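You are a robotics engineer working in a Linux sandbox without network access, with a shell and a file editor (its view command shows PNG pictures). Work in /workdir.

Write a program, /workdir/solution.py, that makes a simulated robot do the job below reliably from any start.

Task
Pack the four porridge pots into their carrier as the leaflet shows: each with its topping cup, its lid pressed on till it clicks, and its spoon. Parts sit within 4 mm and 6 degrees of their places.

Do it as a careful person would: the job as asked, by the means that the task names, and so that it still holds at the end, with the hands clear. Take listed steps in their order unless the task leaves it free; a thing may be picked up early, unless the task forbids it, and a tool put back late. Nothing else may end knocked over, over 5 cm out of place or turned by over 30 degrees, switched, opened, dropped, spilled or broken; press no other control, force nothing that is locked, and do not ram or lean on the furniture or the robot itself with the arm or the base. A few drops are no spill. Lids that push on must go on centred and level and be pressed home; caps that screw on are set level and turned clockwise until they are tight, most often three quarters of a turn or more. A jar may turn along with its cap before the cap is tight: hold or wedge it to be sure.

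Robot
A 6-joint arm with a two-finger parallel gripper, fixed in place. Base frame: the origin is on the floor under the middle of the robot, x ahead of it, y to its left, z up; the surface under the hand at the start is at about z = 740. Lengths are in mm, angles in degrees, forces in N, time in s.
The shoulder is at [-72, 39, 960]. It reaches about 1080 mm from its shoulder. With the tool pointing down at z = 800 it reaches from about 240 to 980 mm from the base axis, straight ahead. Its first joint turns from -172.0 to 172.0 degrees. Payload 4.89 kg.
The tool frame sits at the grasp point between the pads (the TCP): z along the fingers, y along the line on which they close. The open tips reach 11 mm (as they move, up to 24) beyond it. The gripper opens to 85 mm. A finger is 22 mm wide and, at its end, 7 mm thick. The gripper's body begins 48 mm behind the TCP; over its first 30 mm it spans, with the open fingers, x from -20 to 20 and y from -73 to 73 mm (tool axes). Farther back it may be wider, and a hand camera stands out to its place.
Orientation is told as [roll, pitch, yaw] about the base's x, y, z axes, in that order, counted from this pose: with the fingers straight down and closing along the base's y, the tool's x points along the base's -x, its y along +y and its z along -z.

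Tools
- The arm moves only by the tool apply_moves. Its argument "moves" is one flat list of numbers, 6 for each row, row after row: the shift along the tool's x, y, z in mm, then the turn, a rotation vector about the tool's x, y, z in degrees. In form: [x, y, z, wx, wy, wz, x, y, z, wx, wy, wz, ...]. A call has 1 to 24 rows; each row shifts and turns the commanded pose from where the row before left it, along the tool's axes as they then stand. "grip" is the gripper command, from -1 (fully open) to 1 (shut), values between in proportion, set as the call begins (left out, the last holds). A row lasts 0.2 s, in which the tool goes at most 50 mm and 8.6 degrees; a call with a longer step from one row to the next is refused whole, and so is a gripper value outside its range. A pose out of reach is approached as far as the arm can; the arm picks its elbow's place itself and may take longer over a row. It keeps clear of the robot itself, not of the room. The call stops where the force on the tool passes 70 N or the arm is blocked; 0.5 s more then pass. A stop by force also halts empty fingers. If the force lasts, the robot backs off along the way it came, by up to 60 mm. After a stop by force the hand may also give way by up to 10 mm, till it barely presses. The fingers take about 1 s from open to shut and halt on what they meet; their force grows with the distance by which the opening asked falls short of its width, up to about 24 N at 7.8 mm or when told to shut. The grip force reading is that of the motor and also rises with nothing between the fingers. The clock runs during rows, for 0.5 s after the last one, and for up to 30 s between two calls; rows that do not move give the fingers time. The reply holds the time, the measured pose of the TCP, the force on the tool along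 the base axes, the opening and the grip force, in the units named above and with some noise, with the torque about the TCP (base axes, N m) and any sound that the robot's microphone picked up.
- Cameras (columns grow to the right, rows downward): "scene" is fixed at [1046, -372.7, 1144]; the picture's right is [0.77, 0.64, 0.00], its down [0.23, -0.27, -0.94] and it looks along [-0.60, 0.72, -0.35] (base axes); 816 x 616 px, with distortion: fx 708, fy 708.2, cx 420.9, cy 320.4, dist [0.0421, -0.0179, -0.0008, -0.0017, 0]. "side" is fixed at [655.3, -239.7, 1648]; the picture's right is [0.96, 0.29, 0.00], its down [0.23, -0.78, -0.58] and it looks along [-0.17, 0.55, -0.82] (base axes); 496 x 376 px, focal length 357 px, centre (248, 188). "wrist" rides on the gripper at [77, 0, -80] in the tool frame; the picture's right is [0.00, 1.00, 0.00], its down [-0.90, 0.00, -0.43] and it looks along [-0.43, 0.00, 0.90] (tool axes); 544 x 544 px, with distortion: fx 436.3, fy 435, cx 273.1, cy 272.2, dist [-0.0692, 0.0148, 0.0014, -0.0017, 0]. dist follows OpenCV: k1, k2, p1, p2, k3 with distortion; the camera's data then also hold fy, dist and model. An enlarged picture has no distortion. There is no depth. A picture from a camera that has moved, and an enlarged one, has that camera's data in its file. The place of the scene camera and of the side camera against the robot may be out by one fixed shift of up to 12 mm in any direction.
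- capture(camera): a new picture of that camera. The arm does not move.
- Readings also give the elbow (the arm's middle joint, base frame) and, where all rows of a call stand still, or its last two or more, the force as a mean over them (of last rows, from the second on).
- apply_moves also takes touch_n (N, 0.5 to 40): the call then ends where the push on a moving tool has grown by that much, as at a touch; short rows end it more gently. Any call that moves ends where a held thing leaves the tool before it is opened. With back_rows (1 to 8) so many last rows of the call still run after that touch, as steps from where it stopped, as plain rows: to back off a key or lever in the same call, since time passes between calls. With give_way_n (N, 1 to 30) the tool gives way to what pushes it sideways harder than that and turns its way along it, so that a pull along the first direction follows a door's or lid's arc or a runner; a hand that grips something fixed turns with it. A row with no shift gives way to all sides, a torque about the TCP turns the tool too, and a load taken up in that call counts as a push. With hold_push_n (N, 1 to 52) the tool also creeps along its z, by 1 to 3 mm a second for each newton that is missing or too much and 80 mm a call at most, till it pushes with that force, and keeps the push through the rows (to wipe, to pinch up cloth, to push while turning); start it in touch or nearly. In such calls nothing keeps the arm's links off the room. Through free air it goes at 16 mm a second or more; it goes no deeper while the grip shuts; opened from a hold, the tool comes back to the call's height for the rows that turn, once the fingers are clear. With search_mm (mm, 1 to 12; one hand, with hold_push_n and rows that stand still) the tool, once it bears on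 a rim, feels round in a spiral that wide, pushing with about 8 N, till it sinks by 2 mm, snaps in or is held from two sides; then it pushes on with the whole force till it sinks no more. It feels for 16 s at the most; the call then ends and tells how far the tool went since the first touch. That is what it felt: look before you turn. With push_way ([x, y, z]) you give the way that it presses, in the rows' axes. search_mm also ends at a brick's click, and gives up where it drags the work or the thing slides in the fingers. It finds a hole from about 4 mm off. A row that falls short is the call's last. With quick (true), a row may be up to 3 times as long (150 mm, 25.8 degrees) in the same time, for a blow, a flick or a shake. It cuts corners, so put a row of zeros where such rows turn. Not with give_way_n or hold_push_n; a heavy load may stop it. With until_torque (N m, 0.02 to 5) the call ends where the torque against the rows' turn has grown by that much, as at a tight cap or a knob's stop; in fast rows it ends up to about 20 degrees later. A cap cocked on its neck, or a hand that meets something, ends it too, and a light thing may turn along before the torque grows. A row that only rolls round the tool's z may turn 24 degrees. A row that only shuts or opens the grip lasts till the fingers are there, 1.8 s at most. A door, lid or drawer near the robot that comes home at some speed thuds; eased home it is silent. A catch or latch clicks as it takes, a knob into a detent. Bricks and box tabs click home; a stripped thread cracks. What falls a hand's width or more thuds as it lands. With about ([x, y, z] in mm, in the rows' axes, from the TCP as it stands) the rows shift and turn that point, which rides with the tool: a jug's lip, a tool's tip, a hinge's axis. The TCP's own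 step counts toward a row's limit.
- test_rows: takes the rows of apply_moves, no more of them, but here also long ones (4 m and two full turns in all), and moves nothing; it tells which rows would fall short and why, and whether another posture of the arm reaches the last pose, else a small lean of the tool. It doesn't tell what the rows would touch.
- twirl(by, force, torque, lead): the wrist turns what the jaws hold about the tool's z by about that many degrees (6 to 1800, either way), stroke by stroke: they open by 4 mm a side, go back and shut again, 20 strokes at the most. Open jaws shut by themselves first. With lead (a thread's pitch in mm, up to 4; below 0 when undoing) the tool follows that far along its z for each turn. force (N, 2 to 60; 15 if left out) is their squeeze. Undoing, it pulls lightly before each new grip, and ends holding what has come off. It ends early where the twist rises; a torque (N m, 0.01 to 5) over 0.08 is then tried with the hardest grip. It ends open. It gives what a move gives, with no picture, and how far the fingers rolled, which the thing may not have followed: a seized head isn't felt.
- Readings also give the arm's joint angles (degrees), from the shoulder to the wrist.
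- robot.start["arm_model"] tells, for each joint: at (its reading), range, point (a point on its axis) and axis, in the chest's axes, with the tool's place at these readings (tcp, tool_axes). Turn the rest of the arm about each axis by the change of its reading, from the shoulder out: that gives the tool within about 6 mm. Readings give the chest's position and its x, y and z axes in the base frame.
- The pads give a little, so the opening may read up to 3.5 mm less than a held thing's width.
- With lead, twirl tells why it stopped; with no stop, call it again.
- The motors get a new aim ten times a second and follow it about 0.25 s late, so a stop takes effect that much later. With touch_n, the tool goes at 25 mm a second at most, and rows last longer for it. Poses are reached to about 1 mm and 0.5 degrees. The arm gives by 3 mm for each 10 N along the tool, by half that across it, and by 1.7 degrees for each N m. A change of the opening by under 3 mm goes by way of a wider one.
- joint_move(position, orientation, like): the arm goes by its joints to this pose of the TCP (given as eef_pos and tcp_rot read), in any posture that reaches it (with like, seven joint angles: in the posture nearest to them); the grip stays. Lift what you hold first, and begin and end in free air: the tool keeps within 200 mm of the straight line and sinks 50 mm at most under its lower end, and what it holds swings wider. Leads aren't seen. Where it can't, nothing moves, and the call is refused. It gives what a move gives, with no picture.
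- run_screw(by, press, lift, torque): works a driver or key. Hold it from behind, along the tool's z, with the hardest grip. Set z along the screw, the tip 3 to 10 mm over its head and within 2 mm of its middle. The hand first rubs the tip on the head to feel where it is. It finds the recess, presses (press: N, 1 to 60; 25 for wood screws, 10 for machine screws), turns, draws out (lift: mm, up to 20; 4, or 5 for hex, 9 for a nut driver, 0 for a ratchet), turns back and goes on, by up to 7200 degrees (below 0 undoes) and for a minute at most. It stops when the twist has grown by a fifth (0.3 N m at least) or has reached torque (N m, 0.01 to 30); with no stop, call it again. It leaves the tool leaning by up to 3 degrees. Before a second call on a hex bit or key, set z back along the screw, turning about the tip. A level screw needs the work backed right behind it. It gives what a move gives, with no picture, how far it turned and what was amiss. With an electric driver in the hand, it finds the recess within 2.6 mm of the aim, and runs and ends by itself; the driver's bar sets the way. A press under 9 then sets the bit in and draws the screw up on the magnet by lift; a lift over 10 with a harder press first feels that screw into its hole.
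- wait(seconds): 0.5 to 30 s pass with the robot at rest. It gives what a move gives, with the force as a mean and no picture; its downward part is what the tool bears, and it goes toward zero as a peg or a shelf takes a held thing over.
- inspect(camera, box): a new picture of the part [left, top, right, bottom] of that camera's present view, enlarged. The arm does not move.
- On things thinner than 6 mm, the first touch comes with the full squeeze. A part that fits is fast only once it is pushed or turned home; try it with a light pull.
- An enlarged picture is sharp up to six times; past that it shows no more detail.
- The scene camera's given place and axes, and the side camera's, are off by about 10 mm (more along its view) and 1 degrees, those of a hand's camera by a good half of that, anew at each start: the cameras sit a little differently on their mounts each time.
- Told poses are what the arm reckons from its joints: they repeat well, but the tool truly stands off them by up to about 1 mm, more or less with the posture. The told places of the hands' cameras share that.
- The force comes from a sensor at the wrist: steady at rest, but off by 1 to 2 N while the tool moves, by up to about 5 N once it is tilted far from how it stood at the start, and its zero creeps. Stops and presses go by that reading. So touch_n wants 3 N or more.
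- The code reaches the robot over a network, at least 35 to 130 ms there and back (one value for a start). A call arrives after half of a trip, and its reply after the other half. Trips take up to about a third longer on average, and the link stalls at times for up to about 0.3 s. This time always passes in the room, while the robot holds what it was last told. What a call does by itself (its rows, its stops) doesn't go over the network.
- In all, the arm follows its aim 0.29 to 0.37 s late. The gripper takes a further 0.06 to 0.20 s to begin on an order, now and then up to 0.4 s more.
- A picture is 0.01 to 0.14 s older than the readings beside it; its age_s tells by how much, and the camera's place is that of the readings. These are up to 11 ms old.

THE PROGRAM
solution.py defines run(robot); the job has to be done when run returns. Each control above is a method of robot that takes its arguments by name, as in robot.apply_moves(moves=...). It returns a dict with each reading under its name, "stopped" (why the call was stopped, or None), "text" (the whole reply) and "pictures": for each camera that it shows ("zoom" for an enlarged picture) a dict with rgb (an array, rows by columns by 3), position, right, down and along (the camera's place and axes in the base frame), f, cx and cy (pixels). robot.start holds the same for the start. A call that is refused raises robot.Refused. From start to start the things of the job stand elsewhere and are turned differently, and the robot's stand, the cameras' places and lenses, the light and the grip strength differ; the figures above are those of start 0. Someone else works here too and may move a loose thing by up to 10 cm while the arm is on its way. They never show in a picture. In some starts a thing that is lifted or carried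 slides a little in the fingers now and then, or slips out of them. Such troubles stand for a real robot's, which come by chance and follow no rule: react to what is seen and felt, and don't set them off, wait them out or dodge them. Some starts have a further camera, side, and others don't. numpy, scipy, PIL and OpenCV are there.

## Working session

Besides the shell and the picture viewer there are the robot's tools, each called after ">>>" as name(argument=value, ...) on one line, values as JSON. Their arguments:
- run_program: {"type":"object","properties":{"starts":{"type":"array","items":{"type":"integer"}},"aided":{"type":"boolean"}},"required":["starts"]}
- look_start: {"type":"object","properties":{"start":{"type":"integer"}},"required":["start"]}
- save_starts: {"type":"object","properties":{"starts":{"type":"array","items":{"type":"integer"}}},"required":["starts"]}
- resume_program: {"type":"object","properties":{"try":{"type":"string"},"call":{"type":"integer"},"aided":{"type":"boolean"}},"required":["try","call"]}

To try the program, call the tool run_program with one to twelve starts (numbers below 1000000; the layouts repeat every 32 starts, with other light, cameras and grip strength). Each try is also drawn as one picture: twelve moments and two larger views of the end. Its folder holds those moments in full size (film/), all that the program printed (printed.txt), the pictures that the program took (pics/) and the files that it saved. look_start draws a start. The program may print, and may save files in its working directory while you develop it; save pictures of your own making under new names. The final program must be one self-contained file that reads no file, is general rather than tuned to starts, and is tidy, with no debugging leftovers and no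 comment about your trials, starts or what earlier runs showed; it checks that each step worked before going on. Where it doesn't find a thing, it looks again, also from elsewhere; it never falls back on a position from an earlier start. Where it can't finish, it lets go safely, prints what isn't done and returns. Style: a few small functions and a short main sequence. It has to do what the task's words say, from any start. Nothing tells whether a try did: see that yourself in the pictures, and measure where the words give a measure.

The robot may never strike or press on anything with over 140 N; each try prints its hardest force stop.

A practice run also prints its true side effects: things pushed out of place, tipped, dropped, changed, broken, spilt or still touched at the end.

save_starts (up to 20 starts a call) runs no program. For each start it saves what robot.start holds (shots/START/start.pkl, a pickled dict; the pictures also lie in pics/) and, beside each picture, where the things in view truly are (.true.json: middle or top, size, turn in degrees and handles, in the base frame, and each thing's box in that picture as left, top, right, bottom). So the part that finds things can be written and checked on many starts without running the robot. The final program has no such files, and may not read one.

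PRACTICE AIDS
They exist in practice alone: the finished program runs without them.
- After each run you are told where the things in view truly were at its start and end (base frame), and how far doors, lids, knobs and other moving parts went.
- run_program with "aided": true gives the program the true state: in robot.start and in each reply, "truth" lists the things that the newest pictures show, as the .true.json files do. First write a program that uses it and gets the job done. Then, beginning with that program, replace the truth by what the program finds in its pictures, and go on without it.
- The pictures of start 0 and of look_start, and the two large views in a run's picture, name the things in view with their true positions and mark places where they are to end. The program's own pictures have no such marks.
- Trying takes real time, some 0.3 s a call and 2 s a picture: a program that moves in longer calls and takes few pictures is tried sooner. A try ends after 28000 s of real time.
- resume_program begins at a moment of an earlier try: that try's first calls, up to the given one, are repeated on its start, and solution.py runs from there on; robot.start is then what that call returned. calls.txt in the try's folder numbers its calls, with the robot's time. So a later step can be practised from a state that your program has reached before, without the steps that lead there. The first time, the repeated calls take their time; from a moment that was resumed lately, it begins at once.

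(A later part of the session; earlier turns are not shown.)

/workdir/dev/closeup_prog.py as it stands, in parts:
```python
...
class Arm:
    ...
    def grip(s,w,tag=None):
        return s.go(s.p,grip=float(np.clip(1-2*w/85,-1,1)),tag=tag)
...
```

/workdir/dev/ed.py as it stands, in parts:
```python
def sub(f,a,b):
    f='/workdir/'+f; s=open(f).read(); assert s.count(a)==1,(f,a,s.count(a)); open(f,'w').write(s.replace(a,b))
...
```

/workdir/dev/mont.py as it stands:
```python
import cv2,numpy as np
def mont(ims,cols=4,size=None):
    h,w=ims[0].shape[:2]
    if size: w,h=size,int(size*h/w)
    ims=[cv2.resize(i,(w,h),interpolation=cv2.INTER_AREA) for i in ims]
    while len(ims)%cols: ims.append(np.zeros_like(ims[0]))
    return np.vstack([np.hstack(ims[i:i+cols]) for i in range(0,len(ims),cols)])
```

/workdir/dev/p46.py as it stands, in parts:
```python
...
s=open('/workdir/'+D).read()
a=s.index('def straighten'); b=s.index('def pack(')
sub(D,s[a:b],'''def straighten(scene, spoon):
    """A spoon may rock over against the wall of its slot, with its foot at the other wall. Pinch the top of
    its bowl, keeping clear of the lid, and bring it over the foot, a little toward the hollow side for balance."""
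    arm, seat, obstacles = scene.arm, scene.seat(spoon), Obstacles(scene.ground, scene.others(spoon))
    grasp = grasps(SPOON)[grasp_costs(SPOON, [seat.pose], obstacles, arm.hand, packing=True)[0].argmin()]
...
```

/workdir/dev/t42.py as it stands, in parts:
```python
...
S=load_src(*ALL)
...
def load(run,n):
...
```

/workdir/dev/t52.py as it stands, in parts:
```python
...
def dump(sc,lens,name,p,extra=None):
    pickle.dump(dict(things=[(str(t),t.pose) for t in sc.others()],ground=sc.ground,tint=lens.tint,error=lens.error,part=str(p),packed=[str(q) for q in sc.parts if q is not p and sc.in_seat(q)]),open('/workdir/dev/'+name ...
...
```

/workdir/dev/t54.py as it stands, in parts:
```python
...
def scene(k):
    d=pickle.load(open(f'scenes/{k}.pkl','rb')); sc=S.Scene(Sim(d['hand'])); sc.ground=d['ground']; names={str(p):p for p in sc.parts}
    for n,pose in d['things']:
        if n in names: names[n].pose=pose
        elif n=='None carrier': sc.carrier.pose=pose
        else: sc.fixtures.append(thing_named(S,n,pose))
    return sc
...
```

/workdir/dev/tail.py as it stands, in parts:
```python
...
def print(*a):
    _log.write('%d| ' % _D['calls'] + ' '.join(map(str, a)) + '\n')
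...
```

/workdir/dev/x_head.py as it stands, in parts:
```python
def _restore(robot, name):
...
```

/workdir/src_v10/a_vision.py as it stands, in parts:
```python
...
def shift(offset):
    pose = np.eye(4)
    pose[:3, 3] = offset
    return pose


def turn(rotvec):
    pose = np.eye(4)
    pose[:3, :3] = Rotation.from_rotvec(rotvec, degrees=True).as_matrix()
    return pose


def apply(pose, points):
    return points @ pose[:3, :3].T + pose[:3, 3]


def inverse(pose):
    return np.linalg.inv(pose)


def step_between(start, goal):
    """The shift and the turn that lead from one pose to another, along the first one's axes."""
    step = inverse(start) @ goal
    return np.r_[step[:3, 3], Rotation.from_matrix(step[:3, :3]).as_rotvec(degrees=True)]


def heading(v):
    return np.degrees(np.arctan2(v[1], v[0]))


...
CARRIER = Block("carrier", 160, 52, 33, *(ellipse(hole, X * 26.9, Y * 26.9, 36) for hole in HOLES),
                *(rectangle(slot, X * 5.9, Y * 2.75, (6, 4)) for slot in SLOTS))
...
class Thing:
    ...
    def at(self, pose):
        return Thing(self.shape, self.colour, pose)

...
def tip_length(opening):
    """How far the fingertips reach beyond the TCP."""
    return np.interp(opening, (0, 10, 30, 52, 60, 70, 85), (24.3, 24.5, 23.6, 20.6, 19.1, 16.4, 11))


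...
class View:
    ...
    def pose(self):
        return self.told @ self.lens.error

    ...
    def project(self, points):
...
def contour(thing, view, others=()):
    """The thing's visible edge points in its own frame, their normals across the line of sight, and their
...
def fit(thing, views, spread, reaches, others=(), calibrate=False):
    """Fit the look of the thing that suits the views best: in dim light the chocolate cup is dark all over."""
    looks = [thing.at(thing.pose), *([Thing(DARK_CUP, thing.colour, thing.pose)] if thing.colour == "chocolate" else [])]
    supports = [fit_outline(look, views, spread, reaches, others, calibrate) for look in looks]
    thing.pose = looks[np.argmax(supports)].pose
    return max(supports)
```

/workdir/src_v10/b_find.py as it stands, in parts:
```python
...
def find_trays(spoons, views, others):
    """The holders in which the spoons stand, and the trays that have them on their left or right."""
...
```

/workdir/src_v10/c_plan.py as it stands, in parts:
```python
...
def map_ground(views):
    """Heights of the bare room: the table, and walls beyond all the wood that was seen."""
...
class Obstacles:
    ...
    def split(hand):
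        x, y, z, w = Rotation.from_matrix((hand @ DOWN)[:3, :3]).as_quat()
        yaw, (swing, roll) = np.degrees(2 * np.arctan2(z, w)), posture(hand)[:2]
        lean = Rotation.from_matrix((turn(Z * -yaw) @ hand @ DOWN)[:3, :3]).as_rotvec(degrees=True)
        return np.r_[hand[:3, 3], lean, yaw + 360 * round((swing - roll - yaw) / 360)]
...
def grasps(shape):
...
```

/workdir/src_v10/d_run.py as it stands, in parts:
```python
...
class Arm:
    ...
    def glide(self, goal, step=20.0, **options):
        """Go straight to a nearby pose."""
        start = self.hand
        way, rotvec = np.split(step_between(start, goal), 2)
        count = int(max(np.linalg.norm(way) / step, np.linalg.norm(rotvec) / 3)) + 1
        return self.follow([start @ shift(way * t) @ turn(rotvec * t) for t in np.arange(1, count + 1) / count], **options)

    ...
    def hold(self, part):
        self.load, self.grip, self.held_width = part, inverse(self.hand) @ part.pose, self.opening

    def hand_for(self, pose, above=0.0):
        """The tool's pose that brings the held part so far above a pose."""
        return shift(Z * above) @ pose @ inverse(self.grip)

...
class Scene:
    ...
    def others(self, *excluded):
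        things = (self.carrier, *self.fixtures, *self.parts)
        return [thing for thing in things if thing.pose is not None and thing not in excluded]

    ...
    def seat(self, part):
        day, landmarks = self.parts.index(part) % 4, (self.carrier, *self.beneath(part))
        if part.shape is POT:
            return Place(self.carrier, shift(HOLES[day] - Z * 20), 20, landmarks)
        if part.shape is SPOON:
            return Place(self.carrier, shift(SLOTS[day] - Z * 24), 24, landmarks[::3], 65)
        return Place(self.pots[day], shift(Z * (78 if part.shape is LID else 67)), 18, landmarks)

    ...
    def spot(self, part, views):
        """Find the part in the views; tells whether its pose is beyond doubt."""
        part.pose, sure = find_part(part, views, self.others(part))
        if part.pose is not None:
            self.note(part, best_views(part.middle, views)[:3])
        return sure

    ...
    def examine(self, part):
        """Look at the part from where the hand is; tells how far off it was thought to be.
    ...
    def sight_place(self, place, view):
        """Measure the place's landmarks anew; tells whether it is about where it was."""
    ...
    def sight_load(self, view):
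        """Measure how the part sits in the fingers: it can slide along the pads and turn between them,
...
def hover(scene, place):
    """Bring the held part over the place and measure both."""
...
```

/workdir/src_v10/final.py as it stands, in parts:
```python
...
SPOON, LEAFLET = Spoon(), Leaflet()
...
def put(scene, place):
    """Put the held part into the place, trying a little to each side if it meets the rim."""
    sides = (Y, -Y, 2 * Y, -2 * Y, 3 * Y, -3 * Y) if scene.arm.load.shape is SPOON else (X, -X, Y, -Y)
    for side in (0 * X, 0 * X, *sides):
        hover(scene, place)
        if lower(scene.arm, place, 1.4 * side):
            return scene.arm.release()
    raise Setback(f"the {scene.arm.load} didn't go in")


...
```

View /workdir/view/a.png

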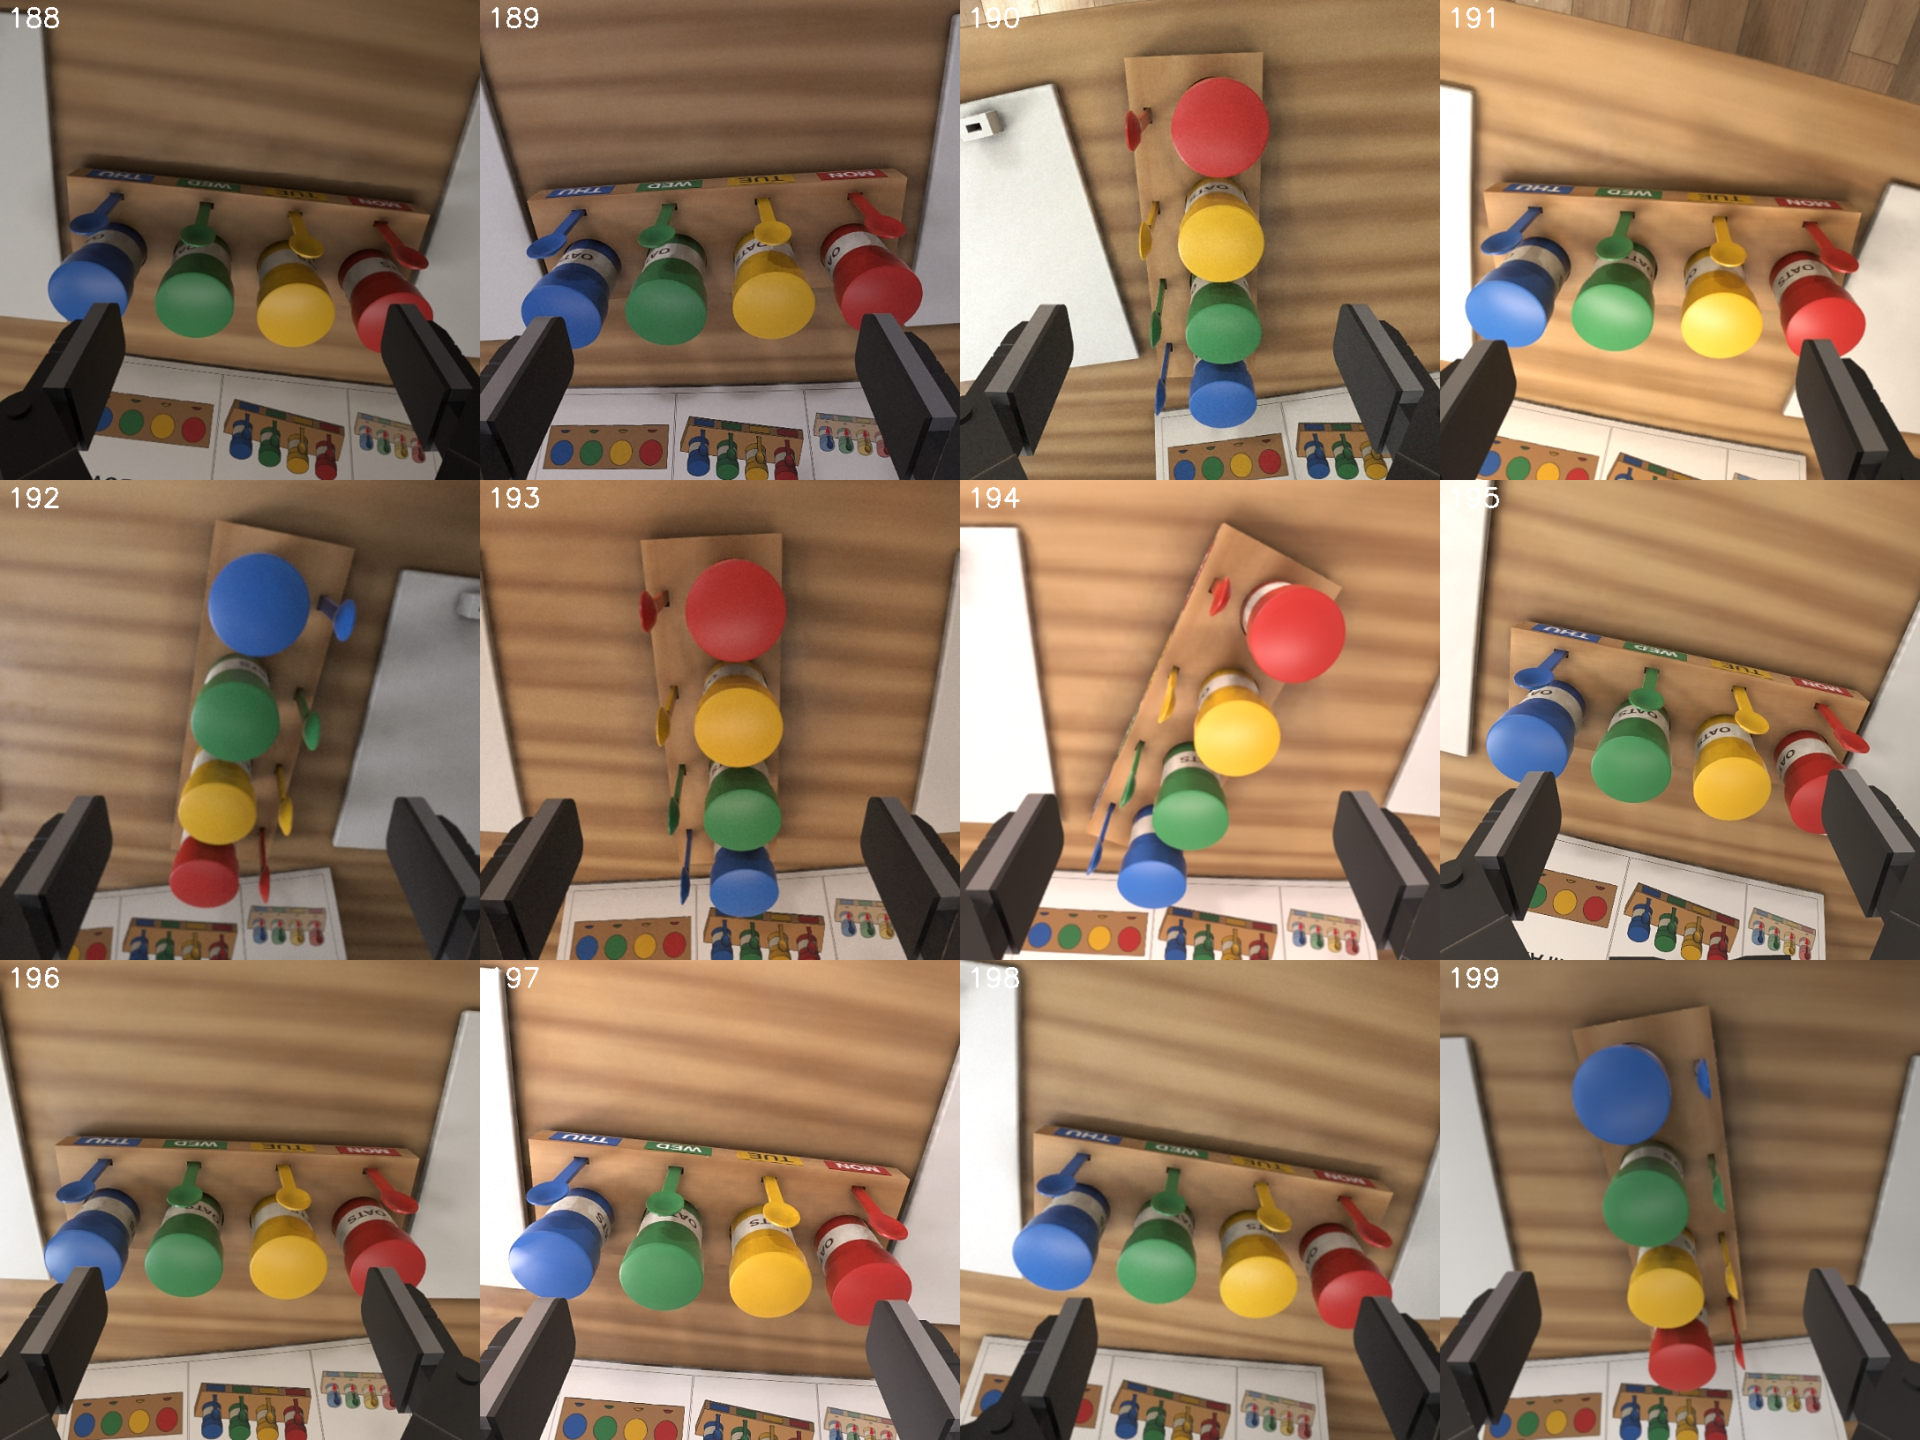

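View /workdir/runs/058_start188/film.png

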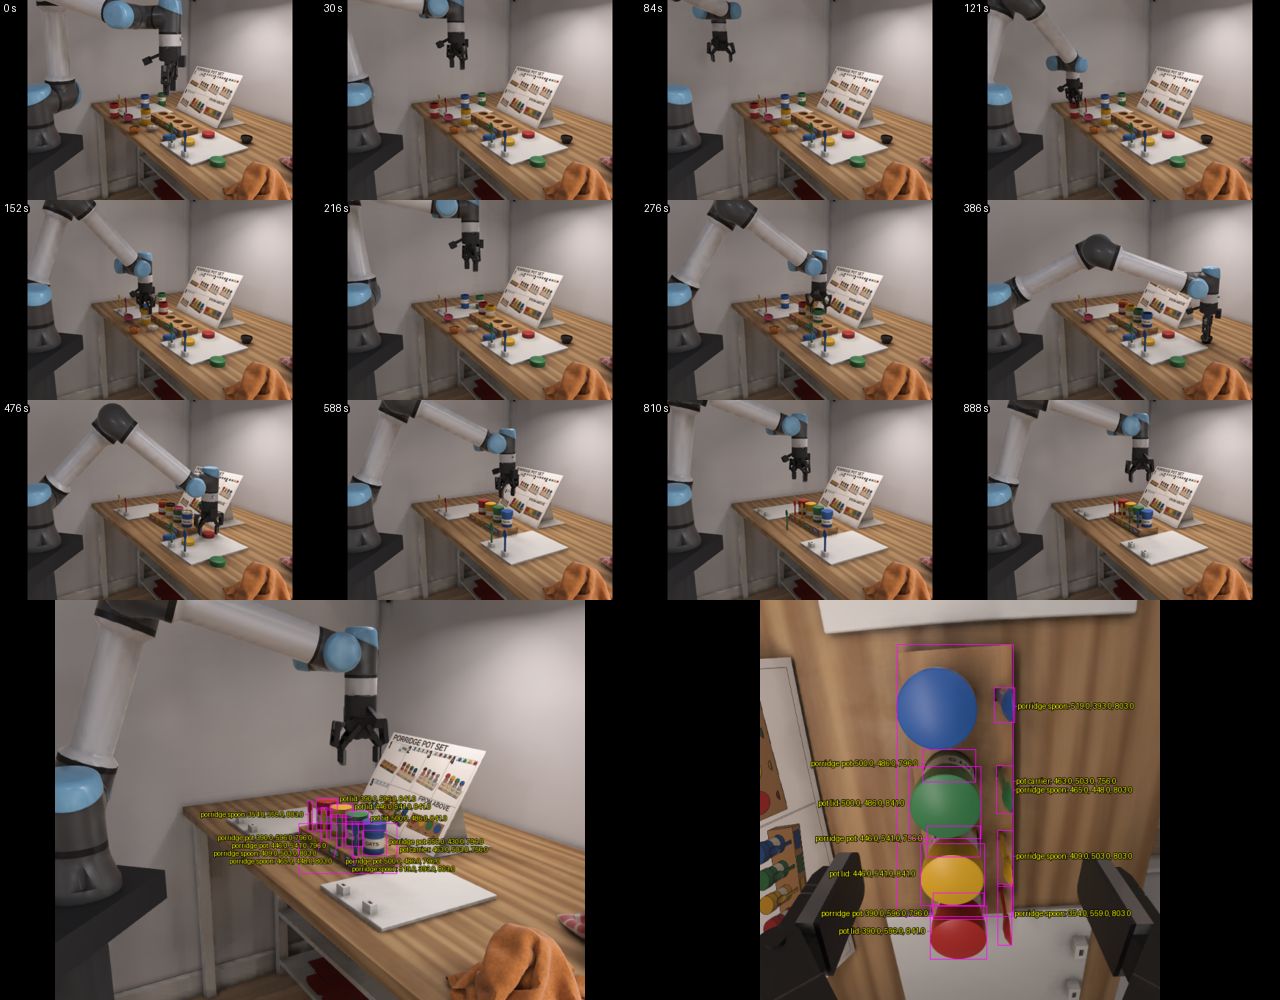

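```bash
cd /workdir && awk '$2>640 && $2<860' runs/058_start188/calls.txt | awk '{printf "%s:%s:%s ", $1,$2,substr($4,1,3)}'; echo; ls runs/058_start188/pics | grep png | tail -45 | tr '\n' ' '; cat dev/pm.py
```

```text
315:641.5:app 316:643.5:app 317:645.0:wai 318:647.0:app 319:647.1:cap 320:650.5:app 321:652.5:app 322:657.5:app 323:659.0:wai 324:660.4:app 325:662.7:app 326:662.8:cap 327:666.8:app 328:667.0:cap 329:671.5:app 330:671.5:cap 331:673.3:app 332:675.2:app 333:678.2:app 334:678.3:cap 335:681.8:app 336:683.7:app 337:685.5:app 338:687.0:wai 339:689.1:app 340:689.1:cap 341:692.6:app 342:694.6:app 343:696.4:app 344:698.0:wai 345:700.0:app 346:700.1:cap 347:703.5:app 348:705.5:app 349:707.2:app 350:708.8:wai 351:710.8:app 352:710.9:cap 353:714.4:app 354:716.3:app 355:718.2:app 356:719.7:wai 357:721.7:app 358:721.8:cap 359:725.3:app 360:727.2:app 361:729.1:app 362:730.7:wai 363:732.7:app 364:732.8:cap 365:736.3:app 366:738.2:app 367:740.0:app 368:741.6:wai 369:743.6:app 370:743.6:cap 371:747.2:app 372:749.2:app 373:751.0:app 374:752.5:wai 375:754.5:app 376:754.6:cap 377:758.2:app 378:760.2:app 379:762.0:app 380:763.5:wai 381:765.8:app 382:765.9:cap 383:767.8:app 384:769.7:app 385:773.8:app 386:775.4:wai 387:777.2:app 388:779.5:app 389:781.7:app 390:781.7:cap 391:786.4:app 392:786.4:cap 393:791.0:app 394:791.0:cap 395:809.7:app 396:809.7:cap 397:814.6:app 398:814.7:cap 399:819.0:app 400:819.1:cap 401:820.5:app 402:822.1:app 403:823.9:app 404:826.3:app 405:826.4:cap 406:829.9:app 407:832.0:app 408:836.5:app 409:838.0:wai 410:839.2:app 411:841.5:app 412:841.6:cap 413:845.7:app 414:845.7:cap 415:850.1:app 416:850.1:cap 417:851.9:app 418:853.7:app 419:856.9:app 420:857.0:cap 
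291_wrist.png 299_wrist.png 301_wrist.png 303_wrist.png 307_wrist.png 315_wrist.png 317_wrist.png 319_wrist.png 323_wrist.png 331_wrist.png 333_wrist.png 335_wrist.png 340_wrist.png 348_wrist.png 350_wrist.png 352_wrist.png 356_wrist.png 362_wrist.png 370_wrist.png 372_wrist.png 374_wrist.png 378_wrist.png 384_wrist.png 391_wrist.png 397_wrist.png 403_wrist.png 410_wrist.png 416_wrist.png 422_wrist.png 428_wrist.png 437_wrist.png 439_wrist.png 441_wrist.png 444_wrist.png 446_wrist.png 448_wrist.png 453_wrist.png 460_wrist.png 462_wrist.png 464_wrist.png 469_wrist.png 476_wrist.png 479_wrist.png 481_wrist.png 483_wrist.png import sys,glob,cv2,numpy as np,json,os
run=sys.argv[1]; lo=int(sys.argv[2]); hi=int(sys.argv[3]); cols=int(sys.argv[4]) if len(sys.argv)>4 else 4; size=int(sys.argv[5]) if len(sys.argv)>5 else 400
fs=[f for f in sorted(glob.glob(f'/workdir/runs/{run}/pics/*_wrist.png')) if lo<=int(os.path.basename(f)[:3])<=hi]
ims=[]
for f in fs:
    im=cv2.resize(cv2.imread(f),(size,size),interpolation=cv2.INTER_AREA)
    j=json.load(open(f[:-4]+'.json'))
    cv2.putText(im,os.path.basename(f)[:3]+' '+str(np.round(j['position']).astype(int).tolist()),(4,16),0,0.5,(0,255,255),2)
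    ims.append(im)
while len(ims)%cols: ims.append(np.zeros_like(ims[0]))
cv2.imwrite('/workdir/view/a.png',np.vstack([np.hstack(ims[i:i+cols]) for i in range(0,len(ims),cols)]))
print(len(fs))
```

```bash
cd /workdir && python dev/pm.py 058_start188 370 464 6 330 && cp view/a.png view/b.png && cd dev && cat > t63.py <<'E'
import cv2,numpy as np
from mont import mont
ims=[]
for k in (378,384,391,397,403,410,416,422,453,464):
    im=cv2.imread('/workdir/runs/058_start188/pics/%03d_wrist.png'%k)[170:470,150:400]
    im=cv2.resize(im,None,fx=1.6,fy=1.6,interpolation=cv2.INTER_CUBIC); im=np.clip(im*1.5,0,255).astype(np.uint8); cv2.putText(im,str(k),(5,20),0,.7,(0,255,255),2); ims.append(im)
cv2.imwrite('/workdir/view/a.png',mont(ims,5))
E
python t63.py
```

```text
22
```

View /workdir/view/b.png

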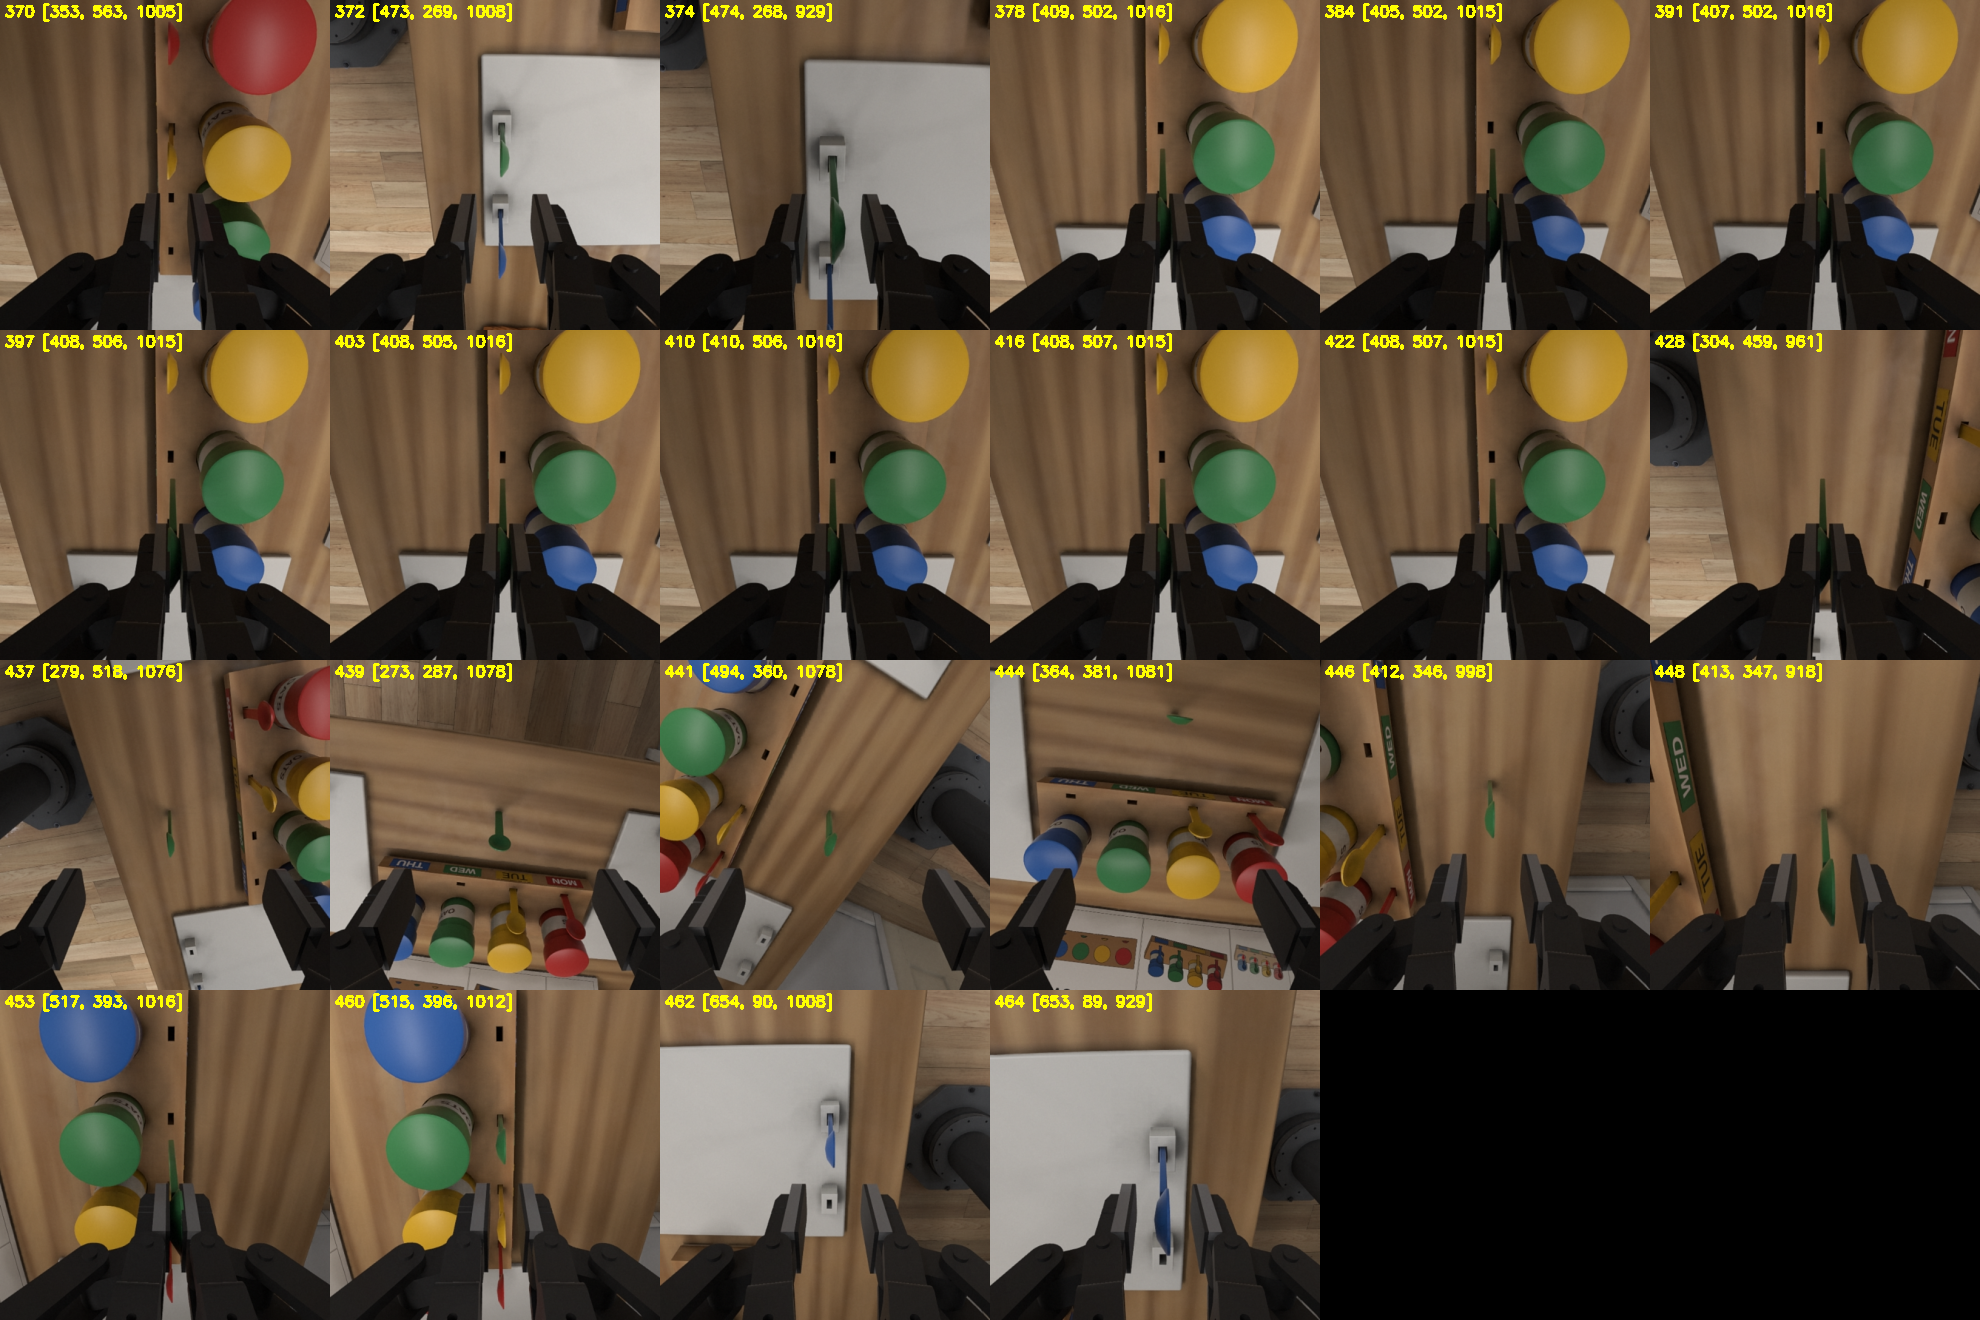

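```bash
cd /workdir/dev && cat > t64.py <<'E'
from t42 import *
from itertools import product
sc,V,T,q,get,N=load(58,188)
for p in sc.spoons: sc.spot(p,V)
sc.ground=S.map_ground(V); sc.fixtures+=S.find_trays(sc.spoons,V,sc.others())
sp=sc.spoons[2]
for p in sc.parts:
    if p not in sc.spoons[2:]: p.pose=sc.seat(p).pose; sc.packed.append(p)
arm=sc.arm
class A(S.Arm):
    hand=None; opening=6.5
    def __init__(s): s.load=None
    def look(s): return s.v
arm=sc.arm=A()
for k in (372,374):
    arm.v=get(k,28); print(k,sc.examine(sp), sp.pose[:3,3], sp.tilt, S.heading(sp.pose[:3,0]))
h=arm.v.hand
g=min(S.grasps(S.SPOON)[:10],key=lambda g:np.linalg.norm(S.step_between(sp.pose@g.tool,h)))
print('hand vs grasp',S.step_between(sp.pose@g.tool,h))
arm.hand=sp.pose@g.tool; arm.hold(sp); print('grip',arm.grip[:3,3])
place=sc.seat(sp); true_seat=place.pose.copy()
import copy
ims=[]
for k in (378,384,391,397,403,410,416,422):
    v=get(k,6.5); arm.hand=v.hand; sp.pose=v.hand@arm.grip
    part=sp; across=abs(arm.grip[1,:3]); tips=arm.hand@S.shift(S.Z*S.tip_length(0)); spread=np.r_[2.5-1.8*across,.8+3*across]; L=[]
    for swing,slide in product((0,-8,8),(0,7)):
        guess=part.at(tips@S.turn(S.X*swing)@S.inverse(tips)@S.shift(S.Z*-slide)@part.pose)
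        L.append(S.fit(guess,[v],spread*(2 if swing else 1),S.WIDE,sc.others(part)))
    sc.sight_load(v); sc.sight_place(place,v)
    print(k,'sup',np.round(L,2).tolist(),'foot in hand',arm.grip[:3,3],'axis',np.degrees(arm.grip[:2,2]),'foot vs true seat',S.step_between(true_seat,sp.pose),'seat',S.step_between(true_seat,place.pose)[:2])
    im=np.clip(v.rgb[...,::-1]*1.6,0,255).astype(np.uint8); Zm=5; x0,y0=250,190
    im=cv2.resize(im[y0:y0+190,x0:x0+70],None,fx=Zm,fy=Zm,interpolation=cv2.INTER_CUBIC)
    pts,_,pol=S.contour(sp,v,sc.others(sp))
    for u in v.project(S.apply(sp.pose,pts)): cv2.circle(im,(int((u[0]-x0+.5)*Zm),int((u[1]-y0+.5)*Zm)),1,(0,0,255),-1)
    for u in v.project(S.apply(sc.carrier.pose,S.CARRIER.outline[:,:3])): cv2.circle(im,(int((u[0]-x0+.5)*Zm),int((u[1]-y0+.5)*Zm)),1,(255,255,0),-1)
    ims.append(im)
cv2.imwrite('/workdir/view/a.png',np.hstack(ims[:6]))
E
python t64.py
```

```text
372 0.3434263608856309 [530.2 215.4 750. ] 0.42628527388099496 -44.58136289903583
374 0.22109309171401276 [530.  215.4 750. ] 0.3237525190254013 -44.679708733939755
hand vs grasp [-0.7 -0.3 -0.3 -0.3  0.1 -0.4]
grip [-0.  -0.9 98.4]
378 sup [0.45, 0.46, 0.23, 0.25, 0.12, 0.13] foot in hand [ 0.8 -0.7 98.6] axis [-0.9 -0.7] foot vs true seat [-0.1  0.4 88.8  0.9  0.9  0.3] seat [-0.1  0.1]
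384 sup [0.5, 0.44, 0.23, 0.26, 0.12, 0.14] foot in hand [ 0.8 -0.4 98.7] axis [-1.  -0.9] foot vs true seat [-0.4 -0.  88.6  1.5  0.3  1.1] seat [-0.2 -0.2]
391 sup [0.5, 0.43, 0.24, 0.26, 0.13, 0.14] foot in hand [ 0.8 -0.4 98.7] axis [-1.2 -0.9] foot vs true seat [-0.3  1.  88.6  1.3  0.7  1.3] seat [-0.  -0.3]
397 sup [0.49, 0.44, 0.22, 0.25, 0.12, 0.14] foot in hand [ 0.8 -0.4 98.7] axis [-1.3 -0.9] foot vs true seat [ 0.1  1.3 88.8  0.3  0.2  1.1] seat [ 0.  -0.2]
403 sup [0.5, 0.45, 0.23, 0.26, 0.12, 0.15] foot in hand [ 0.8 -0.4 98.7] axis [-1.5 -0.9] foot vs true seat [-0.3 -0.4 88.9  0.1  0.7  1.1] seat [-0.1 -0.1]
410 sup [0.49, 0.45, 0.2, 0.25, 0.13, 0.14] foot in hand [ 0.8 -0.4 98.8] axis [-1.6 -0.9] foot vs true seat [-0.2 -0.3 89.1 -0.1  1.1  0.8] seat [-0. -0.]
416 sup [0.5, 0.45, 0.24, 0.27, 0.13, 0.13] foot in hand [ 0.8 -0.4 98.8] axis [-1.9 -0.9] foot vs true seat [-0.2  0.2 88.6  0.2  0.6  0.4] seat [-0. -0.]
422 sup [0.51, 0.47, 0.21, 0.24, 0.12, 0.14] foot in hand [ 0.8 -0.4 98.8] axis [-2.  -0.8] foot vs true seat [-0.4  0.  89.1  0.3  0.8  0.3] seat [-0.1 -0.1]
```

View /workdir/view/a.png

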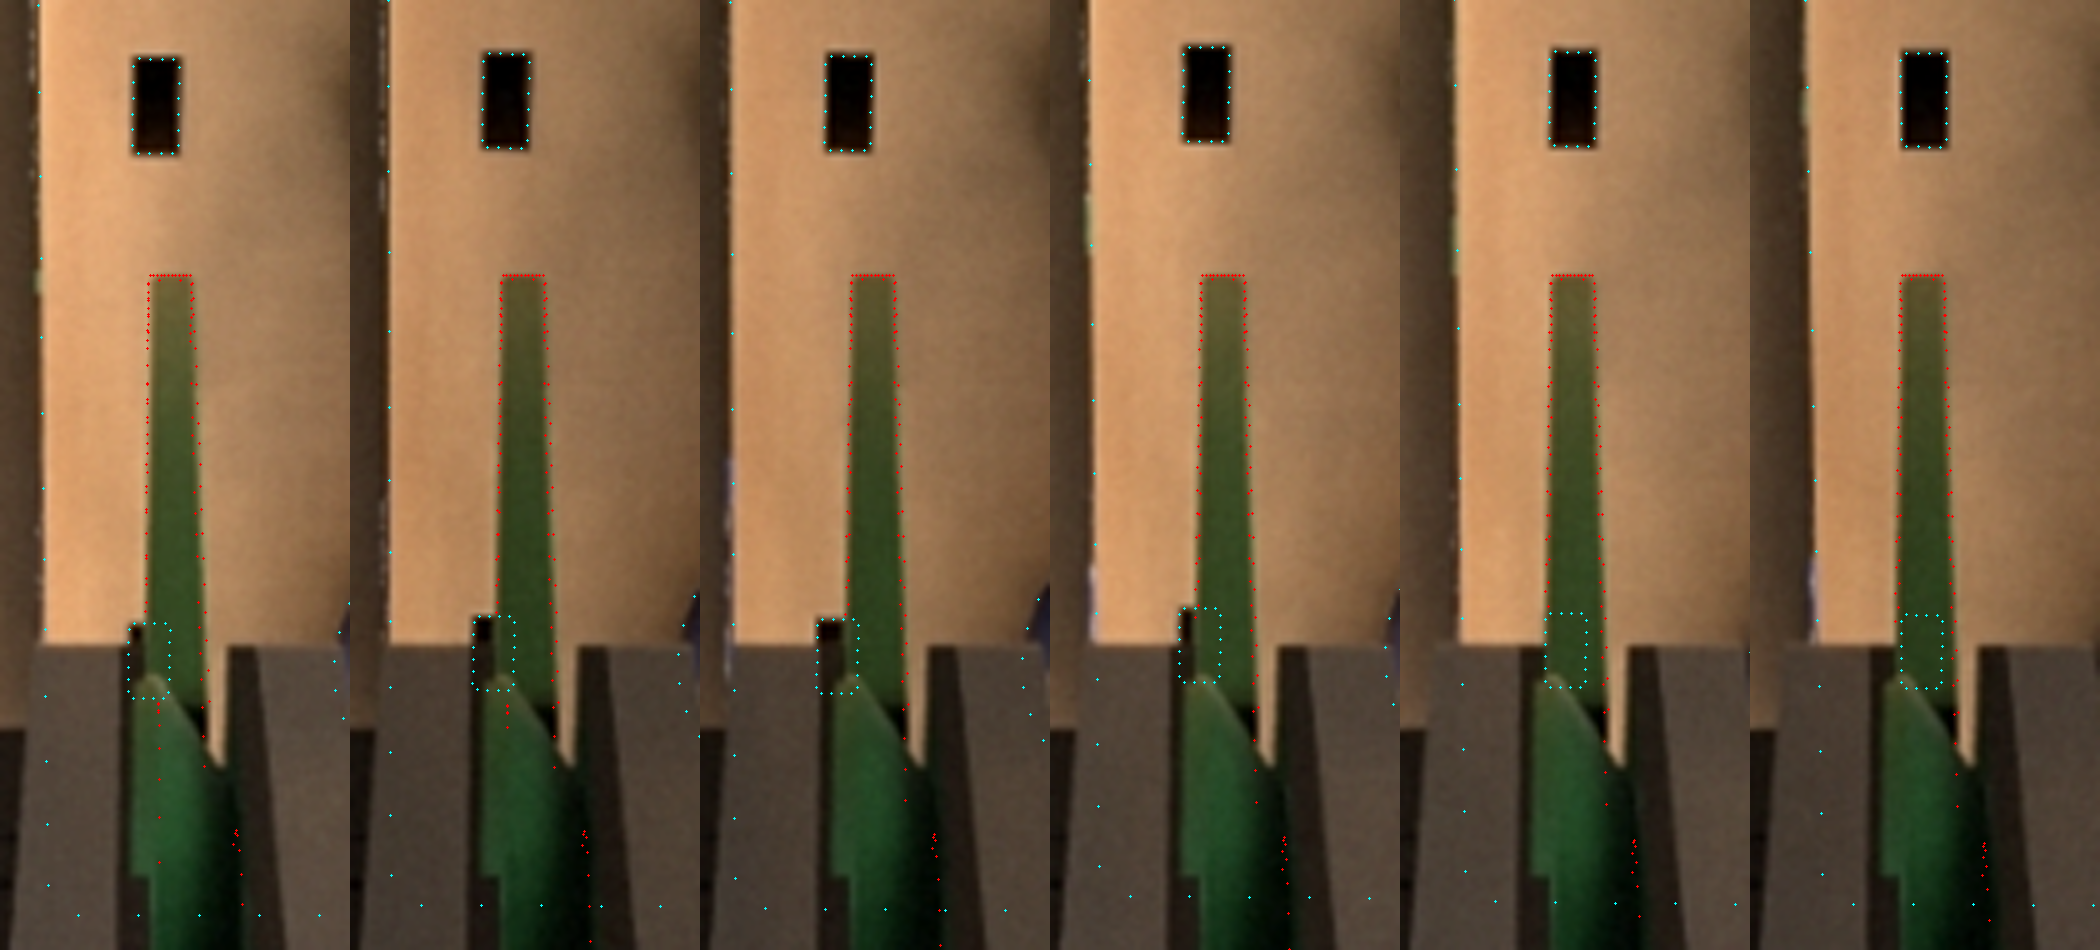

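```bash
cd /workdir/dev && cat > t65.py <<'E'
import glob,re,numpy as np,collections
tot=collections.Counter()
for d in sorted(glob.glob('/workdir/runs/0[345]*_start1[0-9][0-9]')):
    run=int(d.split('/')[-1][:3])
    if run not in (31,35,38,39,40,41,42,48,53,56,58): continue
    L=[l.split() for l in open(d+'/calls.txt')]; t=np.array([float(l[1]) for l in L]); dt=np.diff(t,prepend=0); k=''.join(l[3][0] for l in L)
    s=''
    for m in re.finditer('(?=caaaw)',k):
        i=m.start()
        if 3.2<dt[i+1]<4.2 and dt[i+2]<2.4: s+='.' if dt[i+3]>3.5 else 'x'
    for m in re.finditer('x*\.',s): tot[len(m.group())-1]+=1
    if 'x' in s: print(d.split('/')[-1],s)
print(sorted(tot.items()))
E
python t65.py
```

```text
031_start106 x....
031_start112 .....x.
031_start114 ..x.
035_start118 ..x..
039_start128 x....
039_start129 ..xx.
039_start130 ...x.
039_start137 ..x..x.....x.xx....
042_start148 x....
042_start149 ..x..
048_start156 ..x..
053_start175 x....
058_start188 .x.xxxxxxxx..
058_start194 ..x.
[(0, 308), (1, 15), (2, 2), (8, 1)]/workdir/dev/t65.py:11: SyntaxWarning: invalid escape sequence '\.'
  for m in re.finditer('x*\.',s): tot[len(m.group())-1]+=1
```

```bash
cd /workdir/dev && cat > t66.py <<'E'
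exec(open('t64.py').read().split("place=sc.seat")[0])
v=get(378,6.5); sp.pose=v.hand@arm.grip; lens=V[0].lens
pickle.dump(dict(things=[(str(t),t.pose) for t in sc.others()],ground=sc.ground,tint=lens.tint,error=lens.error,part='green spoon',packed=[str(q) for q in sc.packed]),open('/workdir/dev/s188.pkl','wb'))
E
python t66.py && cat > x5.py <<'E'
def run(robot):
    sc, p = _restore(robot, 's188.pkl'); arm = sc.arm; arm.hold(p); place = sc.seat(p)
    for y in (0, 0, 1.4, -1.4, .7, -.7, .35, -.35, 0, 1.05, -1.05, .7, -.7, 0, 0, .35, -.35, 0, 1.4, -1.4):
        hover(sc, place); goal = place.pose @ shift(Y * y); at = lambda: np.round(step_between(place.pose, p.pose), 1)
        arm.glide(arm.hand_for(goal, place.depth + 12), 5, touch_n=5); a = at()
        arm.glide(arm.hand_for(goal, place.depth + 3), 2, touch_n=5); b = at()
        ok = arm.glide(arm.hand_for(goal, place.depth - 10), 1.5, touch_n=7)
        print('%5.2f' % y, 'IN  ' if ok else 'MISS', a[:2], b, at(), np.round(place.pose[:3, :3].T @ arm.reply['ft_force'], 1))
E
cd .. && cat src/a_vision.py src/b_find.py src/c_plan.py src/d_run.py dev/x_head.py dev/x5.py > solution.py
```

```text
372 0.3434263608856309 [530.2 215.4 750. ] 0.42628527388099496 -44.58136289903583
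374 0.22109309171401276 [530.  215.4 750. ] 0.3237525190254013 -44.679708733939755
hand vs grasp [-0.7 -0.3 -0.3 -0.3  0.1 -0.4]
grip [-0.  -0.9 98.4]
```

>>> resume_program(try="058_start188", call=333)

```text
start 188: the program ran to its end; ended at 887 s after 106 calls; force stops 0; side effects: pp spoon2 is still touched; picture: runs/060_start188/film.png
truly, at the start (base frame, mm): pot carrier middle [463.0, 503.0, 756.0], turned -45.0 degrees; porridge pot middle [114.0, 548.0, 782.0], turned 8.0 degrees; hazelnut cup middle [311.0, 350.0, 754.0], turned -82.0 degrees; porridge spoon middle [177.0, 571.0, 804.0], turned -45.0 degrees; porridge pot middle [324.0, 486.0, 782.0], turned -34.0 degrees; chocolate cup middle [839.0, 371.0, 754.0], turned -133.0 degrees; porridge spoon middle [107.0, 641.0, 804.0], turned -45.0 degrees; porridge pot middle [306.0, 873.0, 782.0], turned -111.0 degrees; raspberry cup middle [220.0, 496.0, 760.0], turned -28.0 degrees; porridge spoon middle [531.0, 217.0, 804.0], turned -45.0 degrees; porridge pot middle [228.0, 753.0, 792.0], turned 172.0 degrees; banana cup middle [389.0, 402.0, 754.0], turned -113.0 degrees; porridge spoon middle [602.0, 146.0, 804.0], turned -45.0 degrees; pot lid middle [668.0, 376.0, 760.0], turned 58.0 degrees; pot lid middle [593.0, 266.0, 760.0], turned 155.0 degrees; pot lid middle [730.0, 130.0, 750.0], turned 134.0 degrees
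truly, at the end (base frame, mm): pot carrier middle [463.0, 503.0, 756.0], turned -45.0 degrees; porridge pot middle [390.0, 596.0, 796.0], turned 13.0 degrees; hazelnut cup middle [390.0, 597.0, 834.0], turned -77.0 degrees; porridge spoon middle [354.0, 559.0, 803.0], turned -45.0 degrees; porridge pot middle [446.0, 541.0, 796.0], turned 1.0 degrees; chocolate cup middle [446.0, 541.0, 834.0], turned -119.0 degrees; porridge spoon middle [409.0, 503.0, 803.0], turned -45.0 degrees; porridge pot middle [500.0, 486.0, 796.0], turned -87.0 degrees; raspberry cup middle [500.0, 486.0, 834.0], turned 16.0 degrees; porridge spoon middle [462.0, 450.0, 827.0], turned -46.0 degrees; porridge pot middle [556.0, 430.0, 796.0], turned 89.0 degrees; banana cup middle [556.0, 430.0, 834.0], turned -118.0 degrees; porridge spoon middle [602.0, 146.0, 804.0], turned -45.0 degrees; pot lid middle [390.0, 596.0, 841.0], turned 113.0 degrees; pot lid middle [446.0, 541.0, 841.0], turned 151.0 degrees; pot lid middle [500.0, 486.0, 841.0], turned 159.0 degrees
 0.00 IN   [1.  0.2] [ 0.  -0.  27.2  0.2 -0.2 -0.1] [ 0.  -0.4 13.6 -0.3  0.1 -0.1] [ 0.3 -0.7  0.6]
 0.00 IN   [-0.5  0.2] [-0.6  0.1 27.1 -0.   0.1 -0.3] [-0.5 -0.2 13.7 -0.   0.1  0.2] [0.  0.6 0.3]
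 1.40 MISS [0.8 0.6] [-0.   2.2 27.4  0.2  0.3 -0. ] [-0.1  2.3 24.1  0.2  0.3 -0. ] [-0.1  0.1  1.1]
-1.40 MISS [ 0.4 -2.3] [-0.6 -2.1 26.8 -0.3  0.1  0.2] [-0.4 -1.2 24.1  0.2 -0.2  0.2] [0.1 0.3 0.9]
 0.70 IN   [0.1 0.3] [ 0.3 -0.4 27.2 -0.6 -0.1 -0. ] [-0.4  0.8 13.2  0.1  0.1 -0.1] [-0.1  0.1  0.9]
-0.70 IN   [ 0.4 -0.4] [-0.3 -1.1 26.9 -0.2  0.1 -0.4] [ 0.  -0.9 14.8 -0.1  0.1  0.2] [0.8 0.6 0.5]
 0.35 IN   [0.6 1.5] [ 0.6  0.8 27.2  0.1 -0.4  0.2] [ 0.1 -0.1 13.6 -0.3 -0.1  0.2] [0.1 0.1 0.4]
-0.35 IN   [ 0.8 -0.6] [-0.2 -0.4 27.1 -0.1  0.1  0.3] [ 0.4 -0.2 13.5  0.3 -0.3 -0.2] [ 0.4 -0.4  0.6]
 0.00 IN   [0.8 0.6] [ 0.2  0.3 26.8  0.2 -0.1 -0.3] [-0.2 -0.4 14.7 -0.1  0.  -0. ] [0.3 0.1 0.8]
 1.05 MISS [0.2 0.7] [-0.1  1.1 27.5 -0.2  0.1  0.1] [-0.1  1.4 27.5  0.1 -0.1  0.1] [ 0.4 -0.1  1.3]
-1.05 MISS [ 0.1 -0.5] [-0.5 -1.1 27.2 -0.1 -0.2  0.1] [-0.3 -0.9 26.9  0.  -0.3  0.2] [ 0.6 -0.5 -0.1]
 0.70 IN   [-1.2  1.5] [ 0.2  0.6 26.5  0.1 -0.2 -0.4] [-0.3  1.  13.9 -0.   0.1  0.1] [-0.9 -1.1  0.6]
-0.70 IN   [ 0.5 -1.2] [ 0.4 -0.3 27.1  0.2 -0.  -0.2] [-0.4 -0.1 13.9  0.2  0.1 -0.2] [-0.5 -0.5  0. ]
 0.00 IN   [ 0.1 -0.4] [ 0.   0.1 26.8 -0.1  0.1  0.2] [-0.5  1.  14.2  0.2  0.3 -0.1] [-0.7 -0.8  0. ]
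 0.00 IN   [-0.2 -1.7] [ 0.4  0.5 27.   0.1 -0.3 -0.3] [-0.6  0.5 14.7  0.   0.4  0.2] [-0.2  0.2 -0.1]
 0.35 IN   [1.2 0.2] [ 0.1 -0.1 26.9 -0.3  0.   0.2] [-0.3  0.7 14.5  0.1 -0.2 -0.2] [-0.9 -0.2 -0.1]
-0.35 IN   [ 0.5 -0.7] [-0.2 -0.1 26.6  0.1  0.1 -0.2] [-0.6 -0.9 15.1 -0.1 -0.   0.2] [-0.8 -0.1  1.2]
 0.00 IN   [-0.4  0.5] [ 0.1  0.5 27.   0.   0.   0.1] [-0.5  0.3 13.6 -0.3 -0.3  0.2] [-0.2  0.2  0.6]
 1.40 MISS [-0.4  1.9] [-0.3  1.6 27.7 -0.   0.3  0. ] [-0.3  1.6 27.7 -0.   0.2  0. ] [-0.  -0.1  0.8]
-1.40 MISS [ 0.6 -1.7] [ 0.8 -1.4 27.5 -0.2 -0.1  0.3] [ 0.7 -1.2 27.2 -0.1  0.1 -0.1] [ 0.3 -0.3  0.5]
```

```bash
cd /workdir && cp src_v10/final.py solution.py
```

```text
(no output)
```

```bash
cd /workdir/dev && python - <<'E'
from ed import *
sub(D,"    sides = (Y, -Y, 2 * Y, -2 * Y, 3 * Y, -3 * Y) if scene.arm.load.shape is SPOON else (X, -X, Y, -Y)\n",
      "    sides = np.outer((0.5, -0.5, 0, 1, -1, 2, -2, 3, -3), Y) if scene.arm.load.shape is SPOON else (X, -X, Y, -Y)\n")
E
cd .. && sh dev/build.sh final && rm -rf src_v11 && cp -r src src_v11 && cp solution.py src_v11/final.py && diff src_v10/final.py solution.py; awk 'length>130' solution.py
```

```text
1566 solution.py
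1442c1442
<     sides = (Y, -Y, 2 * Y, -2 * Y, 3 * Y, -3 * Y) if scene.arm.load.shape is SPOON else (X, -X, Y, -Y)
---
>     sides = np.outer((0.5, -0.5, 0, 1, -1, 2, -2, 3, -3), Y) if scene.arm.load.shape is SPOON else (X, -X, Y, -Y)
```

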